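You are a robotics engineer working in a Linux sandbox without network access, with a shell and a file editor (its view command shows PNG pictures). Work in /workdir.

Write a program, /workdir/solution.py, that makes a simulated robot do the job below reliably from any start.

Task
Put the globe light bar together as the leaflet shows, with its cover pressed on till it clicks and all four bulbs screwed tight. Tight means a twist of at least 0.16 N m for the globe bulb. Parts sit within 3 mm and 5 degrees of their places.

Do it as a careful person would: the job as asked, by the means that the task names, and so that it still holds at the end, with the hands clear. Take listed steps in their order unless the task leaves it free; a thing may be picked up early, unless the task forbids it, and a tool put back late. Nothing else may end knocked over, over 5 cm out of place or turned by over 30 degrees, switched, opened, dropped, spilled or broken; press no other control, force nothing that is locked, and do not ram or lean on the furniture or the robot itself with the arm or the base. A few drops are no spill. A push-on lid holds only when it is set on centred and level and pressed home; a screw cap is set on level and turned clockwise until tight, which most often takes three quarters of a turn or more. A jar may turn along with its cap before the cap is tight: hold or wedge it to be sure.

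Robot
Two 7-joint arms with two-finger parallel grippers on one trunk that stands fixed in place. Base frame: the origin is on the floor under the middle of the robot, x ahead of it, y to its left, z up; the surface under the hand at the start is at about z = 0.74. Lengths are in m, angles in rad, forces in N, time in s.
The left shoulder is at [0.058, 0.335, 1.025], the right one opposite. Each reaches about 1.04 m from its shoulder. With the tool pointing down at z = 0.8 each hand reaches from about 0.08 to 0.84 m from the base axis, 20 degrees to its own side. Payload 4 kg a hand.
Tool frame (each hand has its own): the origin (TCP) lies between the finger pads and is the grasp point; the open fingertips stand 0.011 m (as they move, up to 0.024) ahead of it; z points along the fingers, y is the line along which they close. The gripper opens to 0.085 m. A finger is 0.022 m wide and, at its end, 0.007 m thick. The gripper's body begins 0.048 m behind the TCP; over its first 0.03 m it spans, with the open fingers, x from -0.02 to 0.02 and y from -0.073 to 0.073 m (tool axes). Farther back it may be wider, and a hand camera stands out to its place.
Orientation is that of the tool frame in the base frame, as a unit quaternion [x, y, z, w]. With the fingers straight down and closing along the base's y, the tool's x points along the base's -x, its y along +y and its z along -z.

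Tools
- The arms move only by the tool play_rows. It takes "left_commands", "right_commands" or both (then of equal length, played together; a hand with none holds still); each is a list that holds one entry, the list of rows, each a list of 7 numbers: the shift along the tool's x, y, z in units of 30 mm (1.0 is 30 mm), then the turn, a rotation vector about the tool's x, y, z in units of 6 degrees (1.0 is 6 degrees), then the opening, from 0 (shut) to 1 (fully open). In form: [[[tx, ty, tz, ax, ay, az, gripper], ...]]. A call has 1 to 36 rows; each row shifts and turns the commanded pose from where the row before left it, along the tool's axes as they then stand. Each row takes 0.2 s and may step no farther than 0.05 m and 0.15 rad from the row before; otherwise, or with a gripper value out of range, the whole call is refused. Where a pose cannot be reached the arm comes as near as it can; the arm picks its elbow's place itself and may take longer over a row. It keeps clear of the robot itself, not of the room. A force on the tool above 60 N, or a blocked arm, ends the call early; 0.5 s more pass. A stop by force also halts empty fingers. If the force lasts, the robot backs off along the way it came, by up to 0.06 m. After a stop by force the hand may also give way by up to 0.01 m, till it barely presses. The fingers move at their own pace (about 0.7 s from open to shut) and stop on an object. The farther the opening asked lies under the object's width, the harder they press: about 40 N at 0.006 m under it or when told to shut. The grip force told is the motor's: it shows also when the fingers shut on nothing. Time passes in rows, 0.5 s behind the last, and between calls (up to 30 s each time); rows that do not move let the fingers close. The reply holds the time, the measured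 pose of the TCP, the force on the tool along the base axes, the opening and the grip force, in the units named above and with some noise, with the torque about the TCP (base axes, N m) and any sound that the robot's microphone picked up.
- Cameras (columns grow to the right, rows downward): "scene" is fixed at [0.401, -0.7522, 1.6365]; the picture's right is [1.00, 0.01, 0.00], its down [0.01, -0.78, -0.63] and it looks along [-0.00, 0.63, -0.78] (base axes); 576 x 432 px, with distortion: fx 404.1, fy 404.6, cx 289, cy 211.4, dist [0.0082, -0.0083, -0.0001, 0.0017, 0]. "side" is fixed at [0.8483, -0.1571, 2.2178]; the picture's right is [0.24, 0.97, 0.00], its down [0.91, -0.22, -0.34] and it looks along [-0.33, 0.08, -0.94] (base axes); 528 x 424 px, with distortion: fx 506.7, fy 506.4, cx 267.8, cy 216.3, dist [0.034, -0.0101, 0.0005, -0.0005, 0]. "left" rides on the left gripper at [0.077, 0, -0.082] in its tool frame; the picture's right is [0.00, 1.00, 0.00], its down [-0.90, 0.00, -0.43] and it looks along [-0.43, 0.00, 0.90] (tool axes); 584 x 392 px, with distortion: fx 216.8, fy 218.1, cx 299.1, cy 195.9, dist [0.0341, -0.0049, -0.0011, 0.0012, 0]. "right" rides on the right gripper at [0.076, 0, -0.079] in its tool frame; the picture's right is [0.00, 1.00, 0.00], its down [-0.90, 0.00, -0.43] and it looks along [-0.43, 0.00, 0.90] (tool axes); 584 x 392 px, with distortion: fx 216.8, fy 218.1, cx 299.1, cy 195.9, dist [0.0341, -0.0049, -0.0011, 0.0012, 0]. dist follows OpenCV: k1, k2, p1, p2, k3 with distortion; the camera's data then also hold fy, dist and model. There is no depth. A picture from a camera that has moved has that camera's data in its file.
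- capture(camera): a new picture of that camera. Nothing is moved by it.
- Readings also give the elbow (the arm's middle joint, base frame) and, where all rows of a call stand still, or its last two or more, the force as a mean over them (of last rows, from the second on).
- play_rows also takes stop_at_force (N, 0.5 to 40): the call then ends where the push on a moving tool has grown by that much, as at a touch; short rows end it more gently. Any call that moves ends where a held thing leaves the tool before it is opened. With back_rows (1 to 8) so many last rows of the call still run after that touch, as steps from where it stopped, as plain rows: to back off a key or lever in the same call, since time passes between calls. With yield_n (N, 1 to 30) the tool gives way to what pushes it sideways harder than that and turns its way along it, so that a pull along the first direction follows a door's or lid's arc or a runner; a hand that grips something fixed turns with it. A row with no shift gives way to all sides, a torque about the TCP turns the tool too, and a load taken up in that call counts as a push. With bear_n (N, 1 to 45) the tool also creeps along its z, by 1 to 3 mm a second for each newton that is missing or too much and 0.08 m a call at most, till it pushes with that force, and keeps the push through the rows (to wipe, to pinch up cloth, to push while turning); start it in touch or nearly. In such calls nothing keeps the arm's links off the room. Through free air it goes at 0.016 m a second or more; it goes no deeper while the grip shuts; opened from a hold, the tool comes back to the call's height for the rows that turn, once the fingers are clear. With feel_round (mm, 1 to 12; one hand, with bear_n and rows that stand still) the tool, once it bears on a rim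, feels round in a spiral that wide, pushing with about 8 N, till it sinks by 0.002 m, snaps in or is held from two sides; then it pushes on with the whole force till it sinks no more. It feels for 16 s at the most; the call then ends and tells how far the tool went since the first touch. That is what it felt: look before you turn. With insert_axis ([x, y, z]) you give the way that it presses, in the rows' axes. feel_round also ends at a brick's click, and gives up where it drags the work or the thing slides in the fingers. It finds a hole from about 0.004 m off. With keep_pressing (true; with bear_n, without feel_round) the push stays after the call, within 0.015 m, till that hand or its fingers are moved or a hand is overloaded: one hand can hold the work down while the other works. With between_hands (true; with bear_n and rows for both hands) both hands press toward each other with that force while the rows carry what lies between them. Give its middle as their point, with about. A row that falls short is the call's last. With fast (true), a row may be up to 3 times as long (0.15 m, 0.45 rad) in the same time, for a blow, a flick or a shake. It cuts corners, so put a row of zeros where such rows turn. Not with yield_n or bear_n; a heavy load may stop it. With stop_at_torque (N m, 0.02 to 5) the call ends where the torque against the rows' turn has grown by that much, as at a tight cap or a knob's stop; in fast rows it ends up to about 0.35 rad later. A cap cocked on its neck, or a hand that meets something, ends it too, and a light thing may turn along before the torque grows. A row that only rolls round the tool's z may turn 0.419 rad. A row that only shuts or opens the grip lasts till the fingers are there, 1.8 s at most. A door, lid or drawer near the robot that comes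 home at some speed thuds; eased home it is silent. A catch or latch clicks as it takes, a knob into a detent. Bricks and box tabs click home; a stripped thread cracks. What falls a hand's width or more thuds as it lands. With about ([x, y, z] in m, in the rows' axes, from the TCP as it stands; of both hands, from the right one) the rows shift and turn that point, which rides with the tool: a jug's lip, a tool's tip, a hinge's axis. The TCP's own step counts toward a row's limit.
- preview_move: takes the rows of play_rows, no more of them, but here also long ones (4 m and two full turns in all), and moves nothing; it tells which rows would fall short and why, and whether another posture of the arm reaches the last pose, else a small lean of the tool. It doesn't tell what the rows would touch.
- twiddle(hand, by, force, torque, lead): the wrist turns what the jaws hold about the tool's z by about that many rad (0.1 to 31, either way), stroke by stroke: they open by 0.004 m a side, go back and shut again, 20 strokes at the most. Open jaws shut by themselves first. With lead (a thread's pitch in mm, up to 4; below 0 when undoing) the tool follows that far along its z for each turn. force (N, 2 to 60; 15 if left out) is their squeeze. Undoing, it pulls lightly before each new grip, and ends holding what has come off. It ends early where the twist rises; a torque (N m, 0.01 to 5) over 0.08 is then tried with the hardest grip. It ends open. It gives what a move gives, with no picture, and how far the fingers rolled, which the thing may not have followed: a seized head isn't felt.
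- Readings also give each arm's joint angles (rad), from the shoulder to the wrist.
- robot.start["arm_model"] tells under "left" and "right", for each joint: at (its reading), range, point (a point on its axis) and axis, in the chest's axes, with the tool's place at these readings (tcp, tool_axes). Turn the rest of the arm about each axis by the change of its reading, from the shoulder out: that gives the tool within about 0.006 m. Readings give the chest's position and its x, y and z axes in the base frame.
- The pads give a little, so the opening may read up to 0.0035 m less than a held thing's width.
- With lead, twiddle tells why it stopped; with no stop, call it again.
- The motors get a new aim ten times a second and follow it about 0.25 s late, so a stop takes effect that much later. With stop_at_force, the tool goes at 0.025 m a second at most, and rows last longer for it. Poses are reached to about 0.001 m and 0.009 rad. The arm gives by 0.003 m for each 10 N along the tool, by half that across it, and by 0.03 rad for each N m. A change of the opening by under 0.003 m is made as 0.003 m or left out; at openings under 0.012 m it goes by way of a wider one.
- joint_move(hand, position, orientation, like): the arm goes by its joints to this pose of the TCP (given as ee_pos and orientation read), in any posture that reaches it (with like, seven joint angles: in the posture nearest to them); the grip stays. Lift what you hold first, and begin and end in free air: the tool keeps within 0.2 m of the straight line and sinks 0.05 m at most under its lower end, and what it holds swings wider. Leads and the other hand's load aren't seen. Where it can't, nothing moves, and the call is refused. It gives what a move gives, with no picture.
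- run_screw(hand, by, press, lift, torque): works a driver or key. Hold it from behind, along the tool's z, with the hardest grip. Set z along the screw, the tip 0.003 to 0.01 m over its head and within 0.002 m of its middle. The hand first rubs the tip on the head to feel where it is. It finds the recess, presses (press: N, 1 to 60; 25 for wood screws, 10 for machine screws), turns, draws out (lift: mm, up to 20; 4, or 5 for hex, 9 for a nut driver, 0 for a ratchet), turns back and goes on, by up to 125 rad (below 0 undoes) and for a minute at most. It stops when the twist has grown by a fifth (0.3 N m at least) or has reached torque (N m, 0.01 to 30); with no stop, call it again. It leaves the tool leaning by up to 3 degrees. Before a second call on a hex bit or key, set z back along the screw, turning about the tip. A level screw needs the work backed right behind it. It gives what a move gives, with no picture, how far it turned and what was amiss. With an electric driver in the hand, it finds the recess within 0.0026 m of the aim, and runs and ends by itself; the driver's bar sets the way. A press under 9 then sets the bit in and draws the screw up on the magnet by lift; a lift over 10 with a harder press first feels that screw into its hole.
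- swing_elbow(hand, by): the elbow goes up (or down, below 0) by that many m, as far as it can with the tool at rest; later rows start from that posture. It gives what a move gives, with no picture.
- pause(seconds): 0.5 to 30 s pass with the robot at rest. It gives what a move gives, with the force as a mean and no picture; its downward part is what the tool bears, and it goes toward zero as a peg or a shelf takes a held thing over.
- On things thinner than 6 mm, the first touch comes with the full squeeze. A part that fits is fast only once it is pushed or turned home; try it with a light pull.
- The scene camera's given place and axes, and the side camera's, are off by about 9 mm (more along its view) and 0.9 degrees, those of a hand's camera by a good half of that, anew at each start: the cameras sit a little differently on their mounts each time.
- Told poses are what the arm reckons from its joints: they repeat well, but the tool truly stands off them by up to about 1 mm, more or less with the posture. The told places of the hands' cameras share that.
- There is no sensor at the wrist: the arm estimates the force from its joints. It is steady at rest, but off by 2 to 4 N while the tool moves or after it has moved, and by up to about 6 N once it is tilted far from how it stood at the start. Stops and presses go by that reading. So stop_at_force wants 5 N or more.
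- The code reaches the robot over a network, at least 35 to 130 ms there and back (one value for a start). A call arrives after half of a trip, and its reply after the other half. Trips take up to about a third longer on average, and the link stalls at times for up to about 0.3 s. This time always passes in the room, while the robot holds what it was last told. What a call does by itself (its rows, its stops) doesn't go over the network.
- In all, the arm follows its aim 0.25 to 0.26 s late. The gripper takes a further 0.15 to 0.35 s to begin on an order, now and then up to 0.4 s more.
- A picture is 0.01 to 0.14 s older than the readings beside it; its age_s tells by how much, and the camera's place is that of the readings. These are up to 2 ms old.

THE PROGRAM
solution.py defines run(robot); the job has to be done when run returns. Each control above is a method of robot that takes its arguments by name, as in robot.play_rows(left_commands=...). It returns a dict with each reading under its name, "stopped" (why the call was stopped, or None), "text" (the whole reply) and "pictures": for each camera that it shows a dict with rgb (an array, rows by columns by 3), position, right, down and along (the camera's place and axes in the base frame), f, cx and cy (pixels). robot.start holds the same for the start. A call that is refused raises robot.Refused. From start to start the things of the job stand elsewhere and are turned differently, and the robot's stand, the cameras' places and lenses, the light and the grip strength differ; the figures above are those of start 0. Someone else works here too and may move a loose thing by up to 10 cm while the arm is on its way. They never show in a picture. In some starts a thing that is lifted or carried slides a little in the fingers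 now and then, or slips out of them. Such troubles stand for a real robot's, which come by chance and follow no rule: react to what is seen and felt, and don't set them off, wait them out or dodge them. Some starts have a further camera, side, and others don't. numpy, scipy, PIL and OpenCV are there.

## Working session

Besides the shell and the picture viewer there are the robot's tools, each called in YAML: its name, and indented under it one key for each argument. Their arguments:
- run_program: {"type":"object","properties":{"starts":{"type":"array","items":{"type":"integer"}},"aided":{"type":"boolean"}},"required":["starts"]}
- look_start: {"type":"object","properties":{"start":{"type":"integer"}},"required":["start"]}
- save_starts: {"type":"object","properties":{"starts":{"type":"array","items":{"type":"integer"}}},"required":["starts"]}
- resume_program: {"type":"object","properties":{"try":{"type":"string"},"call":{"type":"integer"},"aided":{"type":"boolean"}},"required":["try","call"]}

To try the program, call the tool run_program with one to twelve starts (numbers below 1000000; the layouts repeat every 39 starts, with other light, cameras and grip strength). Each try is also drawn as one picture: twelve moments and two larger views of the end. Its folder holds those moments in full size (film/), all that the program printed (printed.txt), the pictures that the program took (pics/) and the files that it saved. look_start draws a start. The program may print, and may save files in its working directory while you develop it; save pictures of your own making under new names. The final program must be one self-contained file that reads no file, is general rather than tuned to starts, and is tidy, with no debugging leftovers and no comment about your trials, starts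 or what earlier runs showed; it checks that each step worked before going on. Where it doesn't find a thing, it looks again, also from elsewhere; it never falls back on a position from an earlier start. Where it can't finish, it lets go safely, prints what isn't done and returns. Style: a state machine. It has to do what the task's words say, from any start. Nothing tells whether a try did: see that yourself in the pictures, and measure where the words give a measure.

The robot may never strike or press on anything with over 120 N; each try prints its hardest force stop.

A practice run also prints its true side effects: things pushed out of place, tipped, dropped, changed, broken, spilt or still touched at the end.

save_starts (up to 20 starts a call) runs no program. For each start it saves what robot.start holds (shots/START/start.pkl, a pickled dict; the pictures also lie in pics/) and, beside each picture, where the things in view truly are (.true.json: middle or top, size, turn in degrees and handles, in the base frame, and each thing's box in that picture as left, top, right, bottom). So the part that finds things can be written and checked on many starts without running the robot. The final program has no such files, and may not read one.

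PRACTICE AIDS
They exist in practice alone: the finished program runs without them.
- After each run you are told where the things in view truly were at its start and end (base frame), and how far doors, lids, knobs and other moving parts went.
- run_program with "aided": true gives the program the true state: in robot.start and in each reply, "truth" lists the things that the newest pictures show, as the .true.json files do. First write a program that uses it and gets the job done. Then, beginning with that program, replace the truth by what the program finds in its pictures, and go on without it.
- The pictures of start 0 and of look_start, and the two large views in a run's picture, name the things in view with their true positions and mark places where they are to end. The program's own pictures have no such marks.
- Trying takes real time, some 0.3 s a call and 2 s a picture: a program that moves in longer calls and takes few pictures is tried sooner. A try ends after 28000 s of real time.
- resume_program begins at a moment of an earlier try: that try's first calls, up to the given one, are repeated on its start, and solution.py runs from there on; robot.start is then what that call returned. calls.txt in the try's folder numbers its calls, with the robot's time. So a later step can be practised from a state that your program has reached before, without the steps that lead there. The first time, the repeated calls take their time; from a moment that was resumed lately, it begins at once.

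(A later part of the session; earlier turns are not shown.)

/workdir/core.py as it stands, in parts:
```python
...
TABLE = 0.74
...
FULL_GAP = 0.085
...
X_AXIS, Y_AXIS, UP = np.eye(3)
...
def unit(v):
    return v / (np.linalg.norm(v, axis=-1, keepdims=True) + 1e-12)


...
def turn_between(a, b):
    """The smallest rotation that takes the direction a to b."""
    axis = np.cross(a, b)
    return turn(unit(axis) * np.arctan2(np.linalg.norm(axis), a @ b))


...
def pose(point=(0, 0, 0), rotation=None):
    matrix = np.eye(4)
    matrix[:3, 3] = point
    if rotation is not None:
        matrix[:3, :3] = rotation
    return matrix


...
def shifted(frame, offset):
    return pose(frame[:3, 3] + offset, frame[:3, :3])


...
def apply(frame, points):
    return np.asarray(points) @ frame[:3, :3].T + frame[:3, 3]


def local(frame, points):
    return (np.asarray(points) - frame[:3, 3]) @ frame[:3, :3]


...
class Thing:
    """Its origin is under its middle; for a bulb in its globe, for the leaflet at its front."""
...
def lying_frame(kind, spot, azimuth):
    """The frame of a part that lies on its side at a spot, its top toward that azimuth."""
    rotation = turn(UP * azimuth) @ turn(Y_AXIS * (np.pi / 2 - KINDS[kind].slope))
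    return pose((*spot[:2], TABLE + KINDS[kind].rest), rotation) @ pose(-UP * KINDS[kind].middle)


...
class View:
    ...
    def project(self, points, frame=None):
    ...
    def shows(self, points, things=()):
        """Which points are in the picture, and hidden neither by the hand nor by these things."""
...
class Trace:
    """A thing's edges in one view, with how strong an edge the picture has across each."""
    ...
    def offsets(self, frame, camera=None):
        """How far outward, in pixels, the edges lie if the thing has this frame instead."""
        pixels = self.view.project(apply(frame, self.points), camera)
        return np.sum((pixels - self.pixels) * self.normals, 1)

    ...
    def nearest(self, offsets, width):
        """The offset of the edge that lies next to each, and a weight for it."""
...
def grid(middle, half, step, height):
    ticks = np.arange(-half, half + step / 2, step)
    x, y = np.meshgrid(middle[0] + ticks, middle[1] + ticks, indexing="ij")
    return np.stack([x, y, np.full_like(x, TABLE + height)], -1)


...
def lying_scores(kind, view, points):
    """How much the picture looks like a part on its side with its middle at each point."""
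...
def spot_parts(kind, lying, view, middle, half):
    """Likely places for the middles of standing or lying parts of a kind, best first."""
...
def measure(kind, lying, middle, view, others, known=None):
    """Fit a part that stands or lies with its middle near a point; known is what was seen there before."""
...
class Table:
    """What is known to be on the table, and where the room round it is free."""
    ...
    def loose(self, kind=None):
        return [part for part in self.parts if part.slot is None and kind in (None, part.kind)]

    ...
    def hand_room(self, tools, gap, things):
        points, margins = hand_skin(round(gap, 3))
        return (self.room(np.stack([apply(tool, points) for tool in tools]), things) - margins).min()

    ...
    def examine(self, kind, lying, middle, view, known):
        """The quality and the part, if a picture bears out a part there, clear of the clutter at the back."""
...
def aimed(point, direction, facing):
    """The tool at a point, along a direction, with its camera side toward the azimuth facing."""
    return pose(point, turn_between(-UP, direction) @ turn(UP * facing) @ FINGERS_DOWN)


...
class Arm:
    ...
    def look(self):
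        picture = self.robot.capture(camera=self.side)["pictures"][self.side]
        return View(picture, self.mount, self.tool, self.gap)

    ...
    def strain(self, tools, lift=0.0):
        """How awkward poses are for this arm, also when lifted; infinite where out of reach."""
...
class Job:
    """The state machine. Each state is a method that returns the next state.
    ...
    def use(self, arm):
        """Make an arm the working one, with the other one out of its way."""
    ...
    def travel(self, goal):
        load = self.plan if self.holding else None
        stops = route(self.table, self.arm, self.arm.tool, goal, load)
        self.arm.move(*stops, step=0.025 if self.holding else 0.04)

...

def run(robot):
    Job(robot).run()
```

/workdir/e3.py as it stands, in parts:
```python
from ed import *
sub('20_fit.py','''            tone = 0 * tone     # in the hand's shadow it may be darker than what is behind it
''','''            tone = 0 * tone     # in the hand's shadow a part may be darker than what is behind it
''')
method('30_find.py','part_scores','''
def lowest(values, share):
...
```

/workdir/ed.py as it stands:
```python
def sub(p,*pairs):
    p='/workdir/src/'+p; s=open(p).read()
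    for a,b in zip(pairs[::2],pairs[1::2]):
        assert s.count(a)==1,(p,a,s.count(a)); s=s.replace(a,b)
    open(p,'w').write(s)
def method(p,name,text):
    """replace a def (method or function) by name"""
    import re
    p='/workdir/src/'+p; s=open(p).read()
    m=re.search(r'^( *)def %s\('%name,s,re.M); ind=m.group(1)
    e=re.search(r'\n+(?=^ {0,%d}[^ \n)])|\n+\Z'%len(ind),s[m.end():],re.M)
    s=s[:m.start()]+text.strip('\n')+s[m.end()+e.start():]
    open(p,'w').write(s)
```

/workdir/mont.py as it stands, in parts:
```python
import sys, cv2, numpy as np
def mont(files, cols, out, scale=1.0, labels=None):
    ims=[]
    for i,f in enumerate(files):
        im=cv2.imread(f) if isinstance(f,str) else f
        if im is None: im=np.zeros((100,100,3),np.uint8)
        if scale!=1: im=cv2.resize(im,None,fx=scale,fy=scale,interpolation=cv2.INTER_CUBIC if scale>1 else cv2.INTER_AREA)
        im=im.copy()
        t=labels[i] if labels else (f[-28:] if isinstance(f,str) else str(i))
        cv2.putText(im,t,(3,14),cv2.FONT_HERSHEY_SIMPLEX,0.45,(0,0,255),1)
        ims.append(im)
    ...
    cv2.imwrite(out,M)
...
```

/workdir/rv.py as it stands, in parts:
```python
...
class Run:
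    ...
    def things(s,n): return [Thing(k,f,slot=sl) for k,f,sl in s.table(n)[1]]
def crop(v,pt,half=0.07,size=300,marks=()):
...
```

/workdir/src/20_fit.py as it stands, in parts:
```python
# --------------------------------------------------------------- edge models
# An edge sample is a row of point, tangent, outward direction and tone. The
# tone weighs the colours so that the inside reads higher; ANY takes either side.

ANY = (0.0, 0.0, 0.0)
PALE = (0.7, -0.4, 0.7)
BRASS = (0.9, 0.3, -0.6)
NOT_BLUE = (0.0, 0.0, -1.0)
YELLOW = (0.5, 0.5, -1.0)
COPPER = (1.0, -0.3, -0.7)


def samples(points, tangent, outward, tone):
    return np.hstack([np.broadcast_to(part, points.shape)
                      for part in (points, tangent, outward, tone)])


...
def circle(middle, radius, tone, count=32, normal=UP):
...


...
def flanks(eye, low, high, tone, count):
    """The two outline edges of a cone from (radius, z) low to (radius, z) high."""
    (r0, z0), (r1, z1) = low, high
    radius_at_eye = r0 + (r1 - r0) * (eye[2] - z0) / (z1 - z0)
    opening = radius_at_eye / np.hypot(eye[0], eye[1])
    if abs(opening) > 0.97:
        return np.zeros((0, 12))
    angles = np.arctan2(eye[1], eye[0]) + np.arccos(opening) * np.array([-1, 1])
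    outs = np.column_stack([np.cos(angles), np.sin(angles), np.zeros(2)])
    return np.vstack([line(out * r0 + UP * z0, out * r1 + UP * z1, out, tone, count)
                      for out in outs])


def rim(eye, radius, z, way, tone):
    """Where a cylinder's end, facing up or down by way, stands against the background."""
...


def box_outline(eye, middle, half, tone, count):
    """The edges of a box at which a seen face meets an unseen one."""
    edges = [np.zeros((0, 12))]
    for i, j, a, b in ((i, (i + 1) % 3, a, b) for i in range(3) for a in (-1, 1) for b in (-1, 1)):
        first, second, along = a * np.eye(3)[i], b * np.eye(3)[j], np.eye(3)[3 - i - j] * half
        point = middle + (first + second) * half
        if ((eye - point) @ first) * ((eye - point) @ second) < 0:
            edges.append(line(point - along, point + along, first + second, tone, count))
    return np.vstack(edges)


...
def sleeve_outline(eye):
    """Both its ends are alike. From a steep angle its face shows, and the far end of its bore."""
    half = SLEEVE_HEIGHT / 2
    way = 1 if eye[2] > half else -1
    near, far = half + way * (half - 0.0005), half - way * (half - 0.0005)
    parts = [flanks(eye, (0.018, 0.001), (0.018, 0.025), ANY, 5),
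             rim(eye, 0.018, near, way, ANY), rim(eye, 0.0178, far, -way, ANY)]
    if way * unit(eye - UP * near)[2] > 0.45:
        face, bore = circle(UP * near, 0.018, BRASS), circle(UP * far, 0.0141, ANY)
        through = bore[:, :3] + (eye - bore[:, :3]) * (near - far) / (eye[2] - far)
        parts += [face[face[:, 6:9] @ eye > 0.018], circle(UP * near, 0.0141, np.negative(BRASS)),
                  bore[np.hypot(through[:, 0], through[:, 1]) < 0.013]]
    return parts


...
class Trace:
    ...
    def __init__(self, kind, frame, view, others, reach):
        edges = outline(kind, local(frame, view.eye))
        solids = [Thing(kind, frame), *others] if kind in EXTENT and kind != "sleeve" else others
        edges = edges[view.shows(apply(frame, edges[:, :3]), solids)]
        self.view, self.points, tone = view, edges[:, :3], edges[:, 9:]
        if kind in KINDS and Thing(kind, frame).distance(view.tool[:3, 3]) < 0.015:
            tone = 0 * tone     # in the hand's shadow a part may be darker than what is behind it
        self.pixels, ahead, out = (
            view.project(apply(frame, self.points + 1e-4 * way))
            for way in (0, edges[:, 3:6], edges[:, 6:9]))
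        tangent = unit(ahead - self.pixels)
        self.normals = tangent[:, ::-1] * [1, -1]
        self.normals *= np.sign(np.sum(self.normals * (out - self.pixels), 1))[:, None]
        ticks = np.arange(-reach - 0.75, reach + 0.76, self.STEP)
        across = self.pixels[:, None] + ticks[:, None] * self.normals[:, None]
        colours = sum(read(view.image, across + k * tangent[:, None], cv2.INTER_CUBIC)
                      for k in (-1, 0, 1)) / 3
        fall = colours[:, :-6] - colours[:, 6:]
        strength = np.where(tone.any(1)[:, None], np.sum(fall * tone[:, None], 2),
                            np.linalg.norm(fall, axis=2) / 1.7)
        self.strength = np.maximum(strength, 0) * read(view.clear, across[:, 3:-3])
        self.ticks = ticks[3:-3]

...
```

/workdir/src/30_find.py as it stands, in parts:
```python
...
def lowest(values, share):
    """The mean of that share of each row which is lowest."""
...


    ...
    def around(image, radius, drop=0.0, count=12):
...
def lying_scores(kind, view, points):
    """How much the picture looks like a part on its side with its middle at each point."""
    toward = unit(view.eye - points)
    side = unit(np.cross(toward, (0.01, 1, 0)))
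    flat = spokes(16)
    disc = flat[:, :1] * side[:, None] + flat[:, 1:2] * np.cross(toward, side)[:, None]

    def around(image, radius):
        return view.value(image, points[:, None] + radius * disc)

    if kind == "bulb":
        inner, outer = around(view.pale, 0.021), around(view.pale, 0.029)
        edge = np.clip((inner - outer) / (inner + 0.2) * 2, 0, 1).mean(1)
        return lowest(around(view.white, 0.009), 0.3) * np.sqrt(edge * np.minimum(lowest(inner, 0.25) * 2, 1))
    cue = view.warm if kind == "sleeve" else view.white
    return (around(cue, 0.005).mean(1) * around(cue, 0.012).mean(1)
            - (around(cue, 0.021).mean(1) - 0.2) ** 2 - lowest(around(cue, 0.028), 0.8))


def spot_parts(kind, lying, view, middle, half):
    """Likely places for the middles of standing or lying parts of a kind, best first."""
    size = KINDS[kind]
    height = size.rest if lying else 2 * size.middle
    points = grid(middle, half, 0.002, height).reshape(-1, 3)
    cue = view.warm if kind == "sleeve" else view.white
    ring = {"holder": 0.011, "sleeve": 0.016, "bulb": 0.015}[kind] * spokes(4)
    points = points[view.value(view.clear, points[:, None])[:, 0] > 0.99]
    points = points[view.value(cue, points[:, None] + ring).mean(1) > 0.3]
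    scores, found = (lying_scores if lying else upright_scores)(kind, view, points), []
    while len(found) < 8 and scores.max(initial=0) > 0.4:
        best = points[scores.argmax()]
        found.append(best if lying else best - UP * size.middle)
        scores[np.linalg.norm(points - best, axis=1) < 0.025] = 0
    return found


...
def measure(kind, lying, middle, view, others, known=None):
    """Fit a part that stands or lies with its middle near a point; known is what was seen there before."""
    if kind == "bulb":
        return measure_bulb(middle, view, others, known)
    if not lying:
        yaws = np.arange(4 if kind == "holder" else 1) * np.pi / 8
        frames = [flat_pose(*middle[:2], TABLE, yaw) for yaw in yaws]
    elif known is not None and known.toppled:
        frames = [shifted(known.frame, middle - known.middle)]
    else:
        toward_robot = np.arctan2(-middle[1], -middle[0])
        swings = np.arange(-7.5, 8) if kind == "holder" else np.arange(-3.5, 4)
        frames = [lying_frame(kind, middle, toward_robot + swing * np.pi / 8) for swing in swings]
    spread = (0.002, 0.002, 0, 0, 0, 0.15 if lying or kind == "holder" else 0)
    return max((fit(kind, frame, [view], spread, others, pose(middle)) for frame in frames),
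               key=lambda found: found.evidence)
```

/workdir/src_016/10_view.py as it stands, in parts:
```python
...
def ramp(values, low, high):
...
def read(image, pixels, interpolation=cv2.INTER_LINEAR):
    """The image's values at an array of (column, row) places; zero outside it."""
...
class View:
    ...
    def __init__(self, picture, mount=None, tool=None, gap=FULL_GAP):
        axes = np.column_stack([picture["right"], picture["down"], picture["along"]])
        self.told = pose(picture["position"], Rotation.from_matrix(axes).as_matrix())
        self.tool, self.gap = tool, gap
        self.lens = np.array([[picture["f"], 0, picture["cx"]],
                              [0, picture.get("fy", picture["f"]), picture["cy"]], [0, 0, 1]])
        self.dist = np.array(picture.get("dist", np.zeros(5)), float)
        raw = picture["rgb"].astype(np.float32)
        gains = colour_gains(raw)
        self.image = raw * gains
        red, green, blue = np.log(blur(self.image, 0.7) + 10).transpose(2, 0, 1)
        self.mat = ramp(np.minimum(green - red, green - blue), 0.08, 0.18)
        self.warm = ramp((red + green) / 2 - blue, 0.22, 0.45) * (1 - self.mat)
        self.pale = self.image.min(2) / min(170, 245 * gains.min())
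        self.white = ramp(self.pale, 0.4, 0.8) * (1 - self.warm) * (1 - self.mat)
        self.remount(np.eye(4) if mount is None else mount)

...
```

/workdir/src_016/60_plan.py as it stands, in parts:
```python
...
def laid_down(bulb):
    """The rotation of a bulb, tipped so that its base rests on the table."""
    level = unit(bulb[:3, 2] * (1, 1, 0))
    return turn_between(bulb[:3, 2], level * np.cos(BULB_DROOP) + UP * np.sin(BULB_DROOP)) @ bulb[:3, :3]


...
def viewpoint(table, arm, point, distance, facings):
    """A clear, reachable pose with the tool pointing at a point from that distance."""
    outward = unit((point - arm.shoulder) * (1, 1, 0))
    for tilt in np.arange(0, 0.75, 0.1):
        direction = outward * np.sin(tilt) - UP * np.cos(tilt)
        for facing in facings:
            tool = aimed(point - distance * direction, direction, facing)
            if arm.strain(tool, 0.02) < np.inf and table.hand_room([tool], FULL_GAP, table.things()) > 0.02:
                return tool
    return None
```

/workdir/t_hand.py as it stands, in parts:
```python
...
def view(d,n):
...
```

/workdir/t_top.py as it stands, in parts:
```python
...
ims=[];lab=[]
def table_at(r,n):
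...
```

View /workdir/v/m2.png

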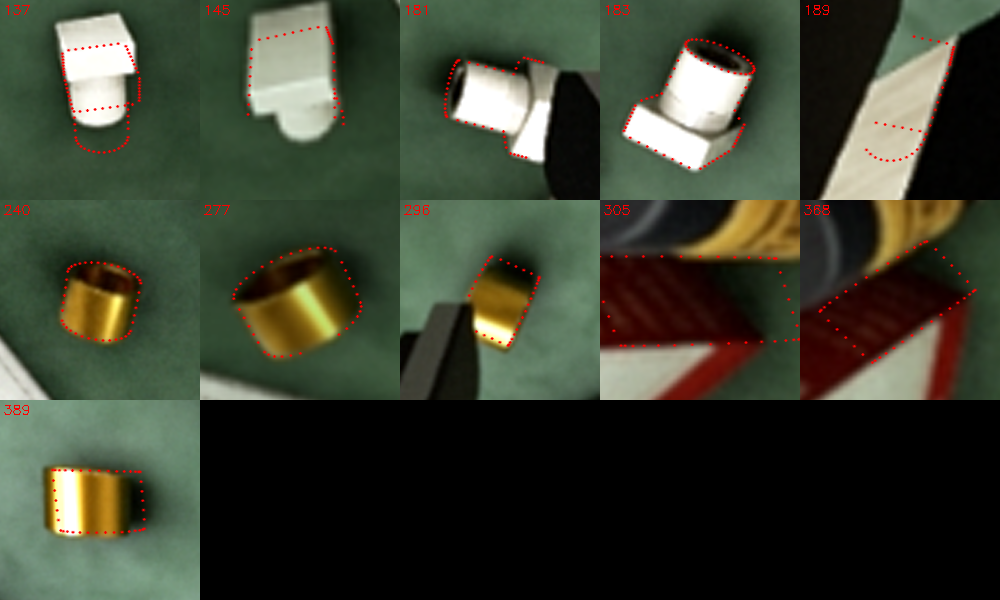

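```bash
cd /workdir && cat > t_top2.py <<'E'
from t_top import *
CASES=(('016_start4',(133,135,137,139,177,187,223,234,272,280),'holder',(.784,-.423),-65),('016_start11',(238,243,245,247,284,298,300,326,343,389),'sleeve',(.745,-.148),-146))
if __name__=='__main__':
  for d,ns,kind,xy,az in CASES:
    r=Run(d); f=lying_frame(kind,xy,np.radians(az)); mid=Thing(kind,f).middle
    for n in ns:
        v=r.view(n); P=grid(mid,.03,.002,KINDS[kind].rest).reshape(-1,3); s=lying_scores(kind,v,P); b=P[s.argmax()]
        a=fit(kind,f,[v],(.001,.001,0,0,0,.03),(),pose(mid)); m=measure(kind,True,b,v,())
        ims.append(crop(v,mid,.045,200,[Trace(kind,a.frame,v,(),3).pixels,Trace(kind,m.frame,v,(),3).pixels])); lab.append('s%.2f e%.0f q%.2f/%.2f'%(s.max(),1e3*np.linalg.norm(b-mid),a.quality,m.quality))
  mont(ims,5,'v/m2.png',1,lab)
E
python3 t_top2.py
```

```text
(no output)
```

View /workdir/v/m2.png

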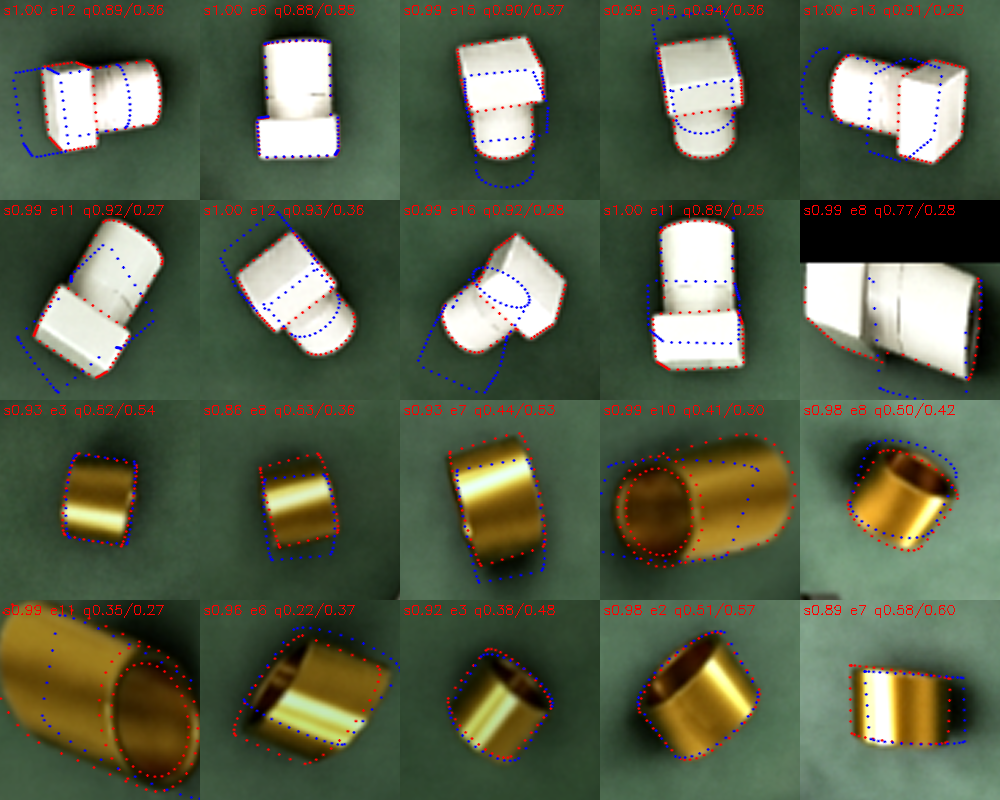

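```bash
cd /workdir && cat > e4.py <<'E'
from ed import *
sub('30_find.py','''    return (around(cue, 0.005).mean(1) * around(cue, 0.012).mean(1)
            - (around(cue, 0.021).mean(1) - 0.2) ** 2 - lowest(around(cue, 0.028), 0.8))
''','''    inside = np.mean([around(cue, radius).mean(1) for radius in (0.006, 0.012, 0.016, 0.02)], 0)
    return inside - 1.5 * lowest(around(cue, 0.034), 0.7)
''',
'''    spread = (0.002, 0.002, 0, 0, 0, 0.15 if lying or kind == "holder" else 0)
''','''    shift, spin = (0.0035, 0.15) if lying else (0.002, 0.15 * (kind == "holder"))
    spread = (shift, shift, 0, 0, 0, spin)
''')
sub('20_fit.py','''    parts = [flanks(eye, (0.018, 0.001), (0.018, 0.025), ANY, 5),
             rim(eye, 0.018, near, way, ANY), rim(eye, 0.0178, far, -way, ANY)]
''','''    parts = [flanks(eye, (0.018, 0.001), (0.018, 0.025), NOT_BLUE, 6),
             rim(eye, 0.018, near, way, NOT_BLUE), rim(eye, 0.0178, far, -way, NOT_BLUE)]
''','circle(UP * far, 0.0141, ANY)','circle(UP * far, 0.0141, np.negative(NOT_BLUE))')
E
python3 e4.py; python3 build.py; python3 t_top2.py; python3 t_top.py >v/o.txt; cat v/o.txt; python3 t_top2.py
```

```text
016_start4 1.0s 133 d0.28 []; 135 d0.27 ['0.9 az-65']; 137 d0.30 ['0.6 az-65']; 139 d0.31 ['0.7 az-65']; 141 d0.28 []; 143 d0.45 ['1.6 az-65']; 145 d0.47 ['1.9 az-65']; 168 d0.60 ['586.8 az-116']; 175 d0.45 []; 177 d0.29 ['0.9 az-65']; 179 d0.49 []; 181 d0.35 ['5.6 az-64']; 183 d0.33 ['1.4 az-65']; 185 d0.33 ['1.1 az-65']; 187 d0.27 []; 219 d0.47 []; 221 d0.42 ['1.4 az-66']; 223 d0.31 ['0.7 az-65']; 229 d0.34 ['0.9 az-65']; 231 d0.34 ['0.9 az-65']; 234 d0.31 ['0.8 az-65']; 237 d0.49 ['16.0 az102']; 240 d0.46 ['2.5 az-64']; 242 d0.42 ['1.3 az-65']; 272 d0.27 ['0.8 az-65']; 274 d0.44 []; 276 d0.35 ['3.7 az-67']; 280 d0.28 []; 282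 d0.30 []; 288 d0.45 []; 293 d0.66 []; 306 d0.73 []; 319 d0.47 ['2.1 az-65']; 321 d0.31 ['0.9 az-65']; 323 d0.45 ['5.1 az-65']; 325 d0.30 ['0.5 az-64']
016_start11 0.3s 238 d0.28 []; 240 d0.29 []; 243 d0.29 []; 245 d0.25 []; 247 d0.34 []; 277 d0.40 []; 284 d0.29 ['3.6 az-138']; 288 d0.44 ['4.5 az-153']; 290 d0.45 []; 296 d0.31 ['3.0 az-142']; 298 d0.33 []; 300 d0.27 []; 305 d0.46 ['733.4 az152']; 324 d0.38 []; 326 d0.32 []; 330 d0.26 ['3.3 az-148']; 336 d0.45 []; 338 d0.44 ['3.3 az-154']; 343 d0.26 ['2.7 az-142']; 347 d0.27 []; 354 d0.54 []; 373 d0.25 []; 375 d0.35 []; 377 d0.31 ['2.3 az-145']; 379 d0.51 []; 389 d0.27 []; 395 d0.36 []; 418 d0.41 []; 420 d0.29 []; 422 d0.38 ['1.0 az135']; 424 d0.26 []
```

View /workdir/v/m2.png

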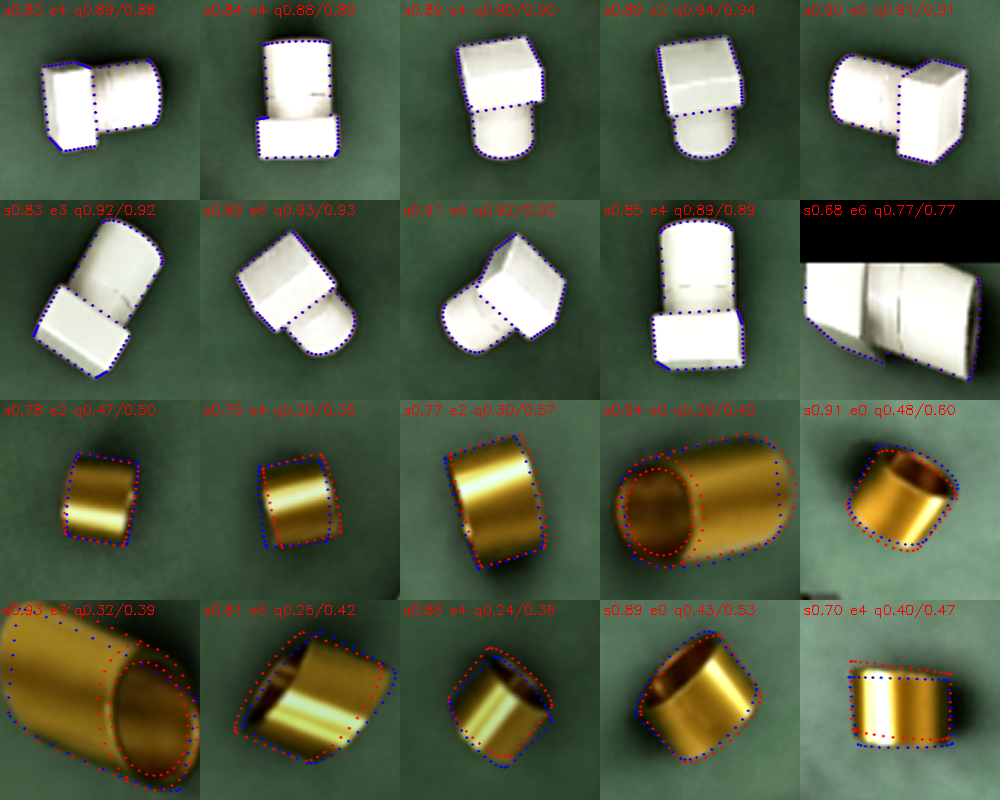

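```bash
cd /workdir && cat > e5.py <<'E'
from ed import *
sub('10_view.py','''        self.warm = ramp((red + green) / 2 - blue, 0.22, 0.45) * (1 - self.mat)
''','''        self.warm = ramp((red + green) / 2 - blue, 0.22, 0.45) * (1 - self.mat)
        self.layers = np.dstack([self.image, 100 * ramp((red + green) / 2 - blue, 0.1, 0.9)])
''')
sub('20_fit.py','''# An edge sample is a row of point, tangent, outward direction and tone. The
# tone weighs the colours so that the inside reads higher; ANY takes either side.

ANY = (0.0, 0.0, 0.0)
PALE = (0.7, -0.4, 0.7)
BRASS = (0.9, 0.3, -0.6)
NOT_BLUE = (0.0, 0.0, -1.0)
YELLOW = (0.5, 0.5, -1.0)
COPPER = (1.0, -0.3, -0.7)
''','''# An edge sample is a row of point, tangent, outward direction and tone. The tone weighs
# red, green, blue and a golden hue so that the inside reads higher; ANY takes either side.

ANY = (0.0, 0.0, 0.0, 0.0)
PALE = (0.7, -0.4, 0.7, 0.0)
BRASS = (0.9, 0.3, -0.6, 0.0)
NOT_BLUE = (0.0, 0.0, -1.0, 0.0)
YELLOW = (0.5, 0.5, -1.0, 0.0)
COPPER = (1.0, -0.3, -0.7, 0.0)
GOLDEN = (0.0, 0.0, 0.0, 1.0)
''',
'''    return np.hstack([np.broadcast_to(part, points.shape)
                      for part in (points, tangent, outward, tone)])
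''','''    return np.hstack([np.broadcast_to(part, (len(points), np.shape(part)[-1]))
                      for part in (points, tangent, outward, tone)])
''',
'''        return np.zeros((0, 12))
''','''        return NO_EDGES
''','''[np.zeros((0, 12))]''','[NO_EDGES]',
'''GOLDEN = (0.0, 0.0, 0.0, 1.0)
''','''GOLDEN = (0.0, 0.0, 0.0, 1.0)
NO_EDGES = np.zeros((0, 13))
''',
'''(0.018, 0.025), NOT_BLUE, 6),
             rim(eye, 0.018, near, way, NOT_BLUE), rim(eye, 0.0178, far, -way, NOT_BLUE)]''','''(0.018, 0.025), GOLDEN, 6),
             rim(eye, 0.018, near, way, GOLDEN), rim(eye, 0.0178, far, -way, GOLDEN)]''',
'np.negative(NOT_BLUE))','np.negative(GOLDEN))',
'read(view.image, across + k','read(view.layers, across + k',
'np.linalg.norm(fall, axis=2) / 1.7','np.linalg.norm(fall[..., :3], axis=2) / 1.7')
E
python3 e5.py; python3 build.py;  python3 t_top.py >v/o.txt; tail -1 v/o.txt; python3 t_top2.py; python3 - <<'E'
from t_top import *
r=Run('016_start4'); t=table_at(r,135)
for n in (133,187,280,282):
    v=r.view(n); h=v.eye[2]-TABLE; ah=v.eye+v.frame[:3,2]*h
    S=spot_parts('holder',True,v,ah,min(.4,1.4*h)); print(n,ah.round(2),h.round(2),np.round(S,3).tolist(),[t.examine('holder',True,s,v,t.loose()) is not None for s in S])
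E
```

```text
016_start11 0.3s 238 d0.28 []; 240 d0.29 ['0.5 az-139']; 243 d0.29 ['3.2 az-153']; 245 d0.25 []; 247 d0.34 []; 277 d0.40 ['1.9 az-153']; 284 d0.29 ['2.4 az-142']; 288 d0.44 ['3.2 az-153']; 290 d0.45 []; 296 d0.31 ['2.0 az-140']; 298 d0.33 []; 300 d0.27 ['3.6 az-149']; 305 d0.46 ['734.6 az151']; 324 d0.38 ['2.8 az-154']; 326 d0.32 ['3.4 az-152']; 330 d0.26 ['3.2 az-143']; 336 d0.45 []; 338 d0.44 []; 343 d0.26 ['1.9 az-142']; 347 d0.27 ['2.1 az-153']; 354 d0.54 []; 373 d0.25 ['3.5 az-142']; 375 d0.35 []; 377 d0.31 ['1.8 az-144']; 379 d0.51 []; 389 d0.27 ['2.1 az-151']; 395 d0.36 ['2.9 az-156']; 418 d0.41 ['2.7 az-141']; 420 d0.29 ['2.9 az-139']; 422 d0.38 ['1.4 az135']; 424 d0.26 ['1.9 az-143']
133 [ 0.72 -0.41  0.76] 0.28 [[0.504, -0.533, 0.755], [0.658, -0.281, 0.755], [0.588, -0.199, 0.755], [0.466, -0.083, 0.755], [0.75, -0.799, 0.755], [0.588, -0.173, 0.755], [0.87, -0.313, 0.755], [0.366, -0.063, 0.755]] [False, False, False, False, False, False, False, False]
187 [ 0.7  -0.32  0.76] 0.28 [[0.654, -0.279, 0.755], [0.506, -0.533, 0.755], [0.586, -0.197, 0.755], [0.586, -0.269, 0.755], [0.466, -0.205, 0.755], [0.458, -0.263, 0.755], [0.798, -0.329, 0.755], [0.58, -0.169, 0.755]] [False, False, False, False, False, False, False, False]
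280 [ 0.71 -0.61  0.76] 0.28 [[0.998, -0.686, 0.755], [0.508, -0.522, 0.755], [1.02, -0.7, 0.755], [0.664, -0.418, 0.755], [0.67, -0.814, 0.755], [0.356, -0.418, 0.755], [0.99, -0.662, 0.755], [0.664, -0.374, 0.755]] [False, False, False, False, False, False, False, False]
282 [ 0.7  -0.38  0.76] 0.28 [[0.509, -0.536, 0.755], [0.655, -0.288, 0.755], [0.789, -0.206, 0.755], [0.925, -0.36, 0.755], [0.589, -0.21, 0.755], [0.587, -0.272, 0.755], [0.583, -0.184, 0.755], [0.341, -0.2, 0.755]] [True, False, False, False, False, False, False, False]
```

View /workdir/v/m2.png

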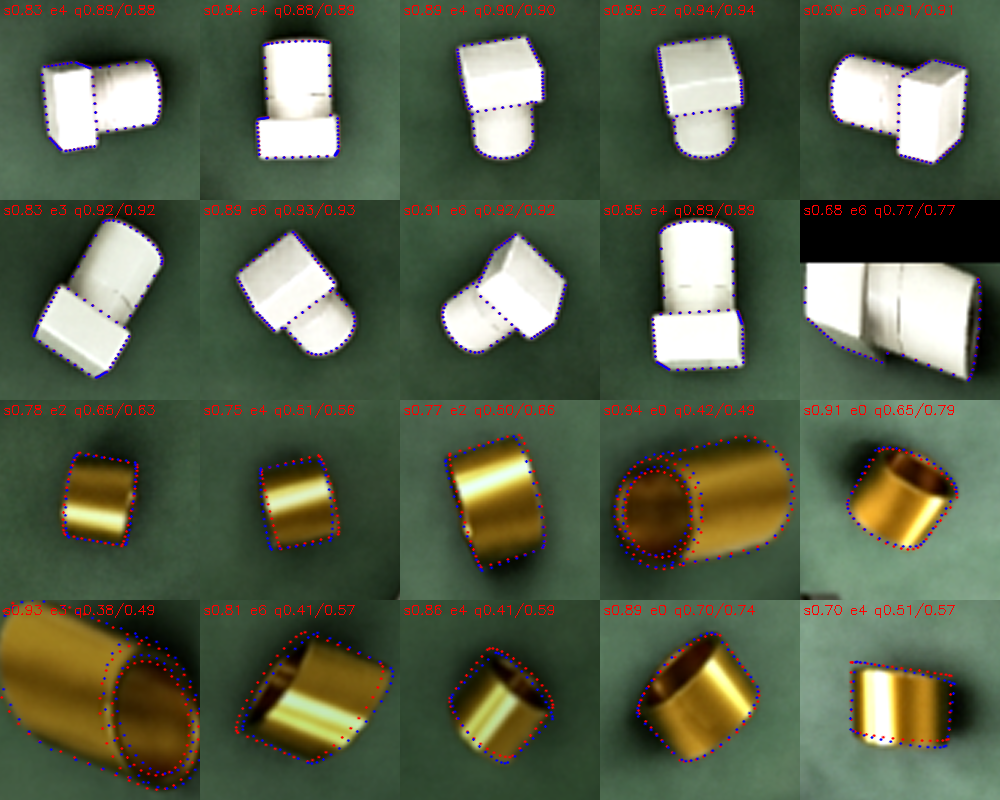

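```bash
cd /workdir && python3 - <<'E'
from ed import *
sub('30_find.py','while len(found) < 8 and','while len(found) < 30 and')
E
python3 build.py; python3 t_top.py; python3 - <<'E'
from rv import *
r=Run('016_start11')
for n in (238,240,243,245,247,284,300,326,343,389,424):
    T=r.extra[n]; T=T['things'] if isinstance(T,dict) else T
    print(n,[(x['centre'],x['yaw'],x['tilt']) for x in T if x['name']=='brass sleeve' and x['tilt']>30])
E
```

```text
016_start4 2.1s 133 d0.28 ['0.4 az-65']; 135 d0.27 ['0.9 az-65']; 137 d0.30 ['0.6 az-65']; 139 d0.31 ['0.7 az-65']; 141 d0.28 []; 143 d0.45 ['1.6 az-65']; 145 d0.47 ['1.9 az-65']; 168 d0.60 ['586.8 az-116']; 175 d0.45 []; 177 d0.29 ['0.9 az-65']; 179 d0.49 []; 181 d0.35 ['5.6 az-64']; 183 d0.33 ['1.4 az-65']; 185 d0.33 ['1.1 az-65']; 187 d0.27 ['0.7 az-65']; 189 d0.41 ['423.8 az129']; 219 d0.47 ['1.5 az-64']; 221 d0.42 ['1.4 az-66']; 223 d0.31 ['0.7 az-65']; 229 d0.34 ['0.9 az-65']; 231 d0.34 ['0.9 az-65']; 234 d0.31 ['0.8 az-65', '131.2 az-171']; 237 d0.49 ['2.3 az-66']; 240 d0.46 ['2.5 az-64']; 242 d0.42 ['1.3 az-65']; 268 d0.36 ['183.4 az16']; 272 d0.27 ['0.8 az-65']; 274 d0.44 ['4.5 az-59']; 276 d0.35 ['3.7 az-67']; 280 d0.28 ['0.5 az-65']; 282 d0.30 ['0.5 az-64']; 288 d0.45 ['0.5 az-64']; 293 d0.66 []; 306 d0.73 []; 319 d0.47 ['2.1 az-65']; 321 d0.31 ['0.9 az-65']; 323 d0.45 ['1.9 az-66']; 325 d0.30 ['0.5 az-64']
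016_start11 0.5s 238 d0.28 []; 240 d0.29 ['0.5 az-139']; 243 d0.29 ['3.2 az-153']; 245 d0.25 []; 247 d0.34 []; 277 d0.40 ['1.9 az-153']; 284 d0.29 ['2.4 az-142']; 288 d0.44 ['3.2 az-153']; 290 d0.45 []; 296 d0.31 ['2.0 az-140']; 298 d0.33 []; 300 d0.27 ['3.6 az-149']; 305 d0.46 ['734.6 az151']; 324 d0.38 ['2.8 az-154']; 326 d0.32 ['3.4 az-152']; 330 d0.26 ['3.2 az-143']; 336 d0.45 []; 338 d0.44 []; 343 d0.26 ['1.9 az-142']; 347 d0.27 ['2.1 az-153']; 354 d0.54 []; 373 d0.25 ['3.5 az-142']; 375 d0.35 []; 377 d0.31 ['1.8 az-144']; 379 d0.51 []; 389 d0.27 ['2.1 az-151']; 395 d0.36 ['2.9 az-156']; 418 d0.41 ['2.7 az-141']; 420 d0.29 ['2.9 az-139']; 422 d0.38 ['1.4 az135']; 424 d0.26 ['1.9 az-143']
238 [([0.745, -0.148, 0.758], -56.0, 90)]
240 [([0.745, -0.148, 0.758], -56.0, 90)]
243 [([0.745, -0.148, 0.758], -56.0, 90)]
245 [([0.745, -0.148, 0.758], -56.0, 90)]
247 [([0.745, -0.148, 0.758], -56.0, 90)]
284 [([0.745, -0.148, 0.758], -56.0, 90)]
300 [([0.745, -0.148, 0.758], -56.0, 90)]
326 [([0.745, -0.148, 0.758], -56.0, 90)]
343 [([0.745, -0.148, 0.758], -56.0, 90)]
389 [([0.745, -0.148, 0.758], -56.0, 90)]
424 [([0.745, -0.148, 0.758], -56.0, 90)]
```

```bash
cd /workdir && cat > t_ly.py <<'E'
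from t_hand import *
ims=[];lab=[]
S=[]
for d,n,k,f,c,tilt in C:
    if k=='sleeve':
        v=view(d,n); e=local(f,v.eye)-UP*.013; S.append((np.degrees(np.arcsin(unit(e)[2])),d,n,f))
S.sort(key=lambda s:s[0]); print([round(s[0]) for s in S][::4])
for e,d,n,f in S[:8:2]:
    v=view(d,n); ims.append(crop(v,apply(f,UP*.013),.028,330)); lab.append('%.0f'%e)
r=Run('016_start11')
for n in (245,298,300,347,373,330,424,247):
    v=r.view(n); ims.append(crop(v,(.745,-.148,.758),.028,330)); lab.append('%d az%.0f'%(n,np.degrees(np.arctan2(v.eye[1]+.148,v.eye[0]-.745))))
mont(ims,4,'v/m2.png',1,lab)
E
python3 t_ly.py
```

```text
[51, 51, 51, 52, 52, 53, 53, 53, 53, 53, 54, 54, 54, 55, 55, 63, 64, 73, 74, 84]
```

View /workdir/v/m2.png

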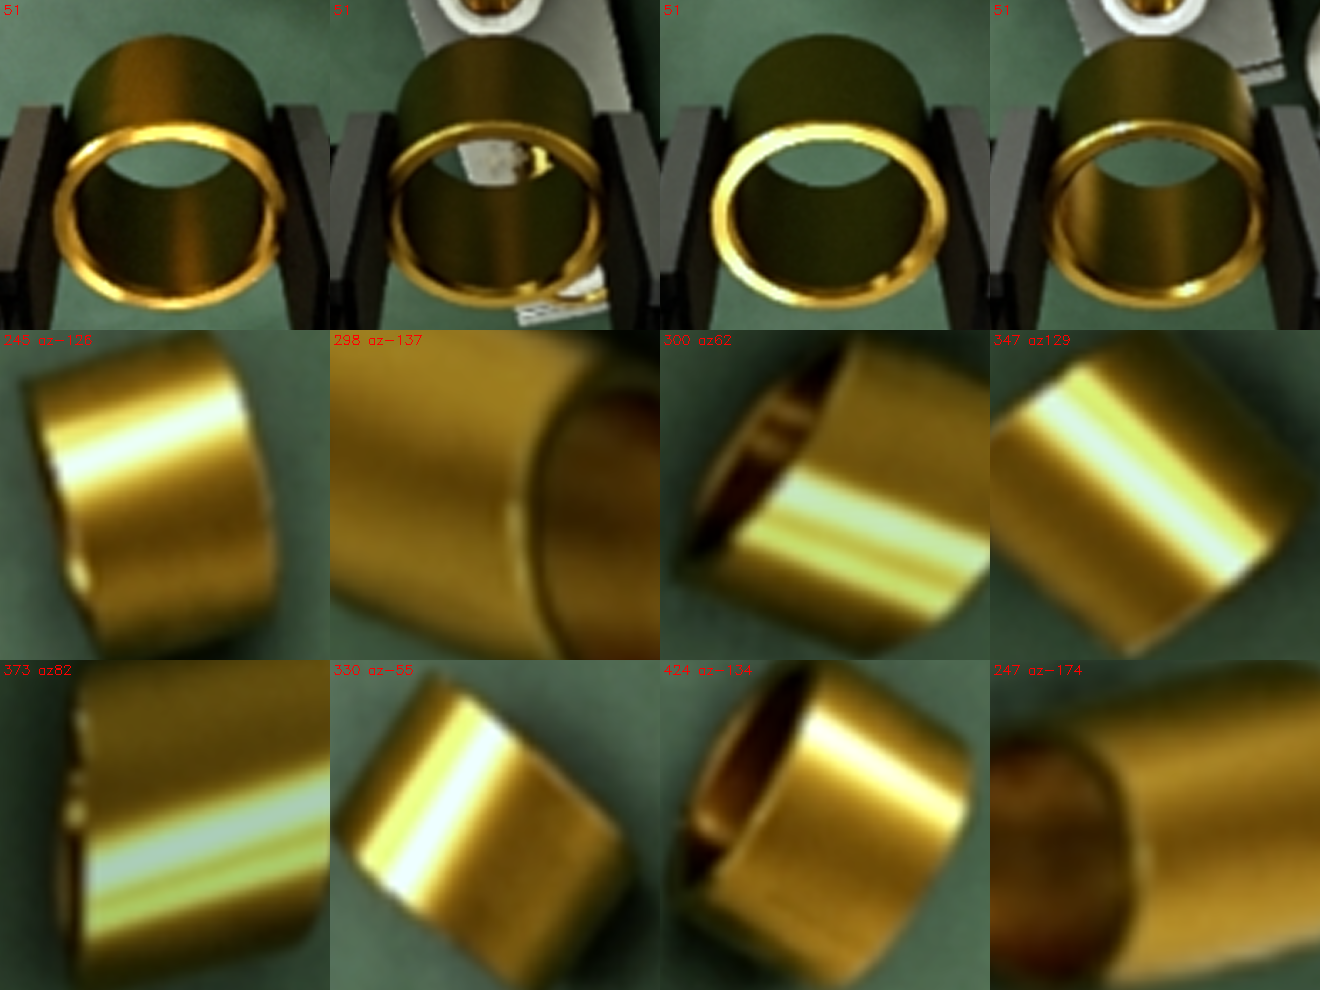

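```bash
cd /workdir && cat > t_sz.py <<'E'
from rv import *
def offs(v,f):
    t=Trace('sleeve',f,v,(),4); o,w=t.nearest(np.zeros(len(t.points)),2.5)
    p=t.points; rad=np.hypot(p[:,0],p[:,1]); out=unit(p*(1,1,0))
    g=lambda d:np.sum((v.project(apply(f,p+1e-3*d))-t.pixels)*t.normals,1)
    return p,rad,o,w,g(out),g(UP)
def solve(L,name):
    A=[];b=[]
    for v,f in L:
        p,rad,o,w,gr,gz=offs(v,f); top=p[:,2]>.0251; bot=p[:,2]<.0009; inner=rad<.015; fl=~top&~bot
        # remove this view's own shift
        t=Trace('sleeve',f,v,(),4); S=np.column_stack([t.offsets(shifted(f,1e-3*a)) for a in np.eye(3)[:2]])
        M=np.column_stack([gr*fl,gr*(top&~inner),gr*(bot&~inner),gr*(top&inner),gr*(bot&inner),gz*(top&~inner),gz*(bot&~inner),o])*np.sqrt(w)[:,None]; S=S*np.sqrt(w)[:,None]
        M-=S@np.linalg.lstsq(S,M,rcond=None)[0]; A.append(M)
    A=np.vstack(A); x=least_squares(lambda x:np.r_[A[:,:-1]@x-A[:,-1],.5*x],np.zeros(7),loss='soft_l1',f_scale=.5).x
    print(name,len(L),dict(zip('flank_r top_r bot_r topin_r botin_r top_z bot_z'.split(),x.round(2).tolist())))
r=Run('016_start11'); f=lying_frame('sleeve',(.745,-.148),np.radians(-146))
solve([(r.view(n),f) for n in (238,240,243,245,247,284,298,300,326,330,343,347,373,377,389,420,424)],'lying')
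near=[];far=[]
for d in sorted(glob.glob('runs/016*')):
    r=Run(d)
    for k,t in r.tables.items():
        if t[0]=='grip' and t[2][0]=='sleeve':
            near.append((r.view(k),t[2][1]))
            for n in list(r.looks)[:14]:
                if .2<np.linalg.norm(r.looks[n][2][:3,3]-t[2][1][:3,3])<.25 and len(far)<40:
                    v=r.view(n)
                    if v.shows(t[2][1][None,:3,3])[0]: far.append((v,t[2][1]))
solve(near,'near'); solve(far,'far')
E
python3 t_sz.py
```

```text
lying 17 {'flank_r': -0.26, 'top_r': -0.38, 'bot_r': -1.21, 'topin_r': 0.68, 'botin_r': -0.0, 'top_z': 0.8, 'bot_z': -0.11}
near 40 {'flank_r': -0.13, 'top_r': 0.08, 'bot_r': -0.73, 'topin_r': 0.12, 'botin_r': 1.07, 'top_z': 1.57, 'bot_z': 0.93}
far 40 {'flank_r': 0.06, 'top_r': 0.18, 'bot_r': -0.77, 'topin_r': -0.14, 'botin_r': 0.59, 'top_z': 0.85, 'bot_z': 0.79}
```

```bash
cd /workdir && python3 - <<'E'
from ed import *
sub('60_plan.py','''    return turn_between(bulb[:3, 2], level * np.cos(BULB_DROOP) + UP * np.sin(BULB_DROOP)) @ bulb[:3, :3]''','''    return None''')
from rv import *
import base64
r=Run('016_start11'); th=[(t.kind,t.frame.tolist(),t.slot) for t in r.things(241)]
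M={s:[v[1] for v in r.looks.values() if v[0]==s and v[1] is not None][0].tolist() for s in('left','right')}
open('x_close.py','w').write('''
TH=%r
M=%r
def run(robot):
    j=Job(robot); th=[Thing(k,np.array(f),slot=s) for k,f,s in TH]
    t=j.table=Table(th[0].frame,th[1].frame); t.parts=th[4:]
    t.low,t.high=np.array([-.7,-.22]),np.array([.7,.49]); t.to_clutter=np.ones(t.bare.shape)
    for a in j.arms: a.mount=np.array(M[a.side])
    j.use(j.arms[0]); a=j.arm
    s=Thing('sleeve',lying_frame('sleeve',(.745,-.148),np.radians(-146))); t.parts.append(s)
    for az in (-146,-100,-56,-10,34,80,124,170):
      for tilt in (0.45,0.0):
        az_=np.radians(az); out=np.array([np.cos(az_),np.sin(az_),0]); d=out*np.sin(tilt)-UP*np.cos(tilt)
        tool=aimed(s.middle-0.05*d,d,az_+np.pi) if 0 else aimed(s.middle+UP*.045,-UP if not tilt else unit(-out*np.sin(tilt)-UP*np.cos(tilt)),az_)
        if a.strain(tool)==np.inf or t.hand_room([tool],FULL_GAP,t.things())<.008: print(az,tilt,'skip'); continue
        try: j.travel(tool)
        except Hindered as e: print(az,tilt,e); continue
        v=a.look(); c=v.project(s.middle).astype(int); print(az,tilt,c)
        im=np.clip(v.image,0,255).astype(np.uint8)[max(0,c[1]-55):c[1]+55,c[0]-55:c[0]+55,::-1]
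        cv2.imwrite('c_%%d_%%d.png'%%(az+200,tilt*100),im)
'''%(th,M))
E
python3 build.py x_close.py
```

```text
(no output)
```

resume_program:
  try: "016_start11"
  call: 240

```text
start 11: the program ran to its end; ended at 401 s after 22 calls; force stops 0; side effects: none; picture: runs/018_start11/film.png
truly, at the start (base frame, m): porcelain lampholder middle [0.541, 0.382, 0.762], turned -75.0 degrees; brass sleeve middle [0.539, 0.2, 0.753], turned -17.0 degrees; porcelain lampholder middle [0.708, 0.068, 0.762], turned 81.0 degrees; brass sleeve middle [0.587, 0.044, 0.753], turned -105.0 degrees; porcelain lampholder middle [0.448, -0.114, 0.762], turned 168.0 degrees; brass sleeve middle [0.526, -0.3, 0.753], turned -114.0 degrees; porcelain lampholder middle [0.589, -0.237, 0.762], turned -10.0 degrees; brass sleeve middle [0.73, -0.167, 0.753], turned -66.0 degrees; chrome cover middle [0.521, -0.026, 0.75], turned -90.0 degrees; globe bulb middle [0.76, 0.191, 0.76], turned 107.0 degrees; globe bulb middle [0.857, 0.426, 0.76], turned 56.0 degrees; globe bulb middle [0.787, -0.374, 0.76], turned -57.0 degrees; globe bulb middle [0.699, -0.028, 0.76], turned -179.0 degrees
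truly, at the end (base frame, m): porcelain lampholder middle [0.638, 0.142, 0.766], turned -90.0 degrees; brass sleeve middle [0.638, 0.142, 0.776], turned -16.0 degrees; porcelain lampholder middle [0.638, 0.048, 0.766], turned 91.0 degrees; brass sleeve middle [0.638, -0.048, 0.776], turned -120.0 degrees; porcelain lampholder middle [0.638, -0.047, 0.766], turned -180.0 degrees; brass sleeve middle [0.638, -0.142, 0.776], turned -99.0 degrees; porcelain lampholder middle [0.638, -0.143, 0.766], turned -1.0 degrees; brass sleeve middle [0.745, -0.148, 0.758], turned -56.0 degrees; chrome cover middle [0.638, 0.0, 0.753], turned -90.0 degrees; globe bulb middle [0.76, 0.191, 0.76], turned 107.0 degrees; globe bulb middle [0.857, 0.426, 0.76], turned 56.0 degrees; globe bulb middle [0.787, -0.374, 0.76], turned -57.0 degrees; globe bulb middle [0.611, -0.371, 0.76], turned 56.0 degrees; light bar leaflet middle [0.923, 0.005, 0.873], turned -93.0 degrees; mirror clip carton middle [1.03, -0.448, 0.8], turned -88.0 degrees
-146 0.45 skip
-146 0.0 skip
-100 0.45 [295 194]
-100 0.0 [295 220]
-56 0.45 skip
-56 0.0 [294 217]
-10 0.45 skip
-10 0.0 [294 217]
34 0.45 skip
34 0.0 [295 214]
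80 0.45 skip
80 0.0 [298 215]
124 0.45 [301 194]
124 0.0 [300 216]
170 0.45 [299 194]
170 0.0 [300 219]
```

```bash
cd /workdir && python3 - <<'E'
from rv import *
F=sorted(glob.glob('runs/018_start11/c_*.png'),key=lambda f:int(f.split('_')[-2]))
mont([cv2.resize(cv2.imread(f),(330,330),interpolation=cv2.INTER_CUBIC) for f in F],4,'v/m2.png',1,['%d %s'%(int(f.split('_')[-2])-200,f.split('_')[-1][:-4]) for f in F])
E
```

```text
(no output)
```

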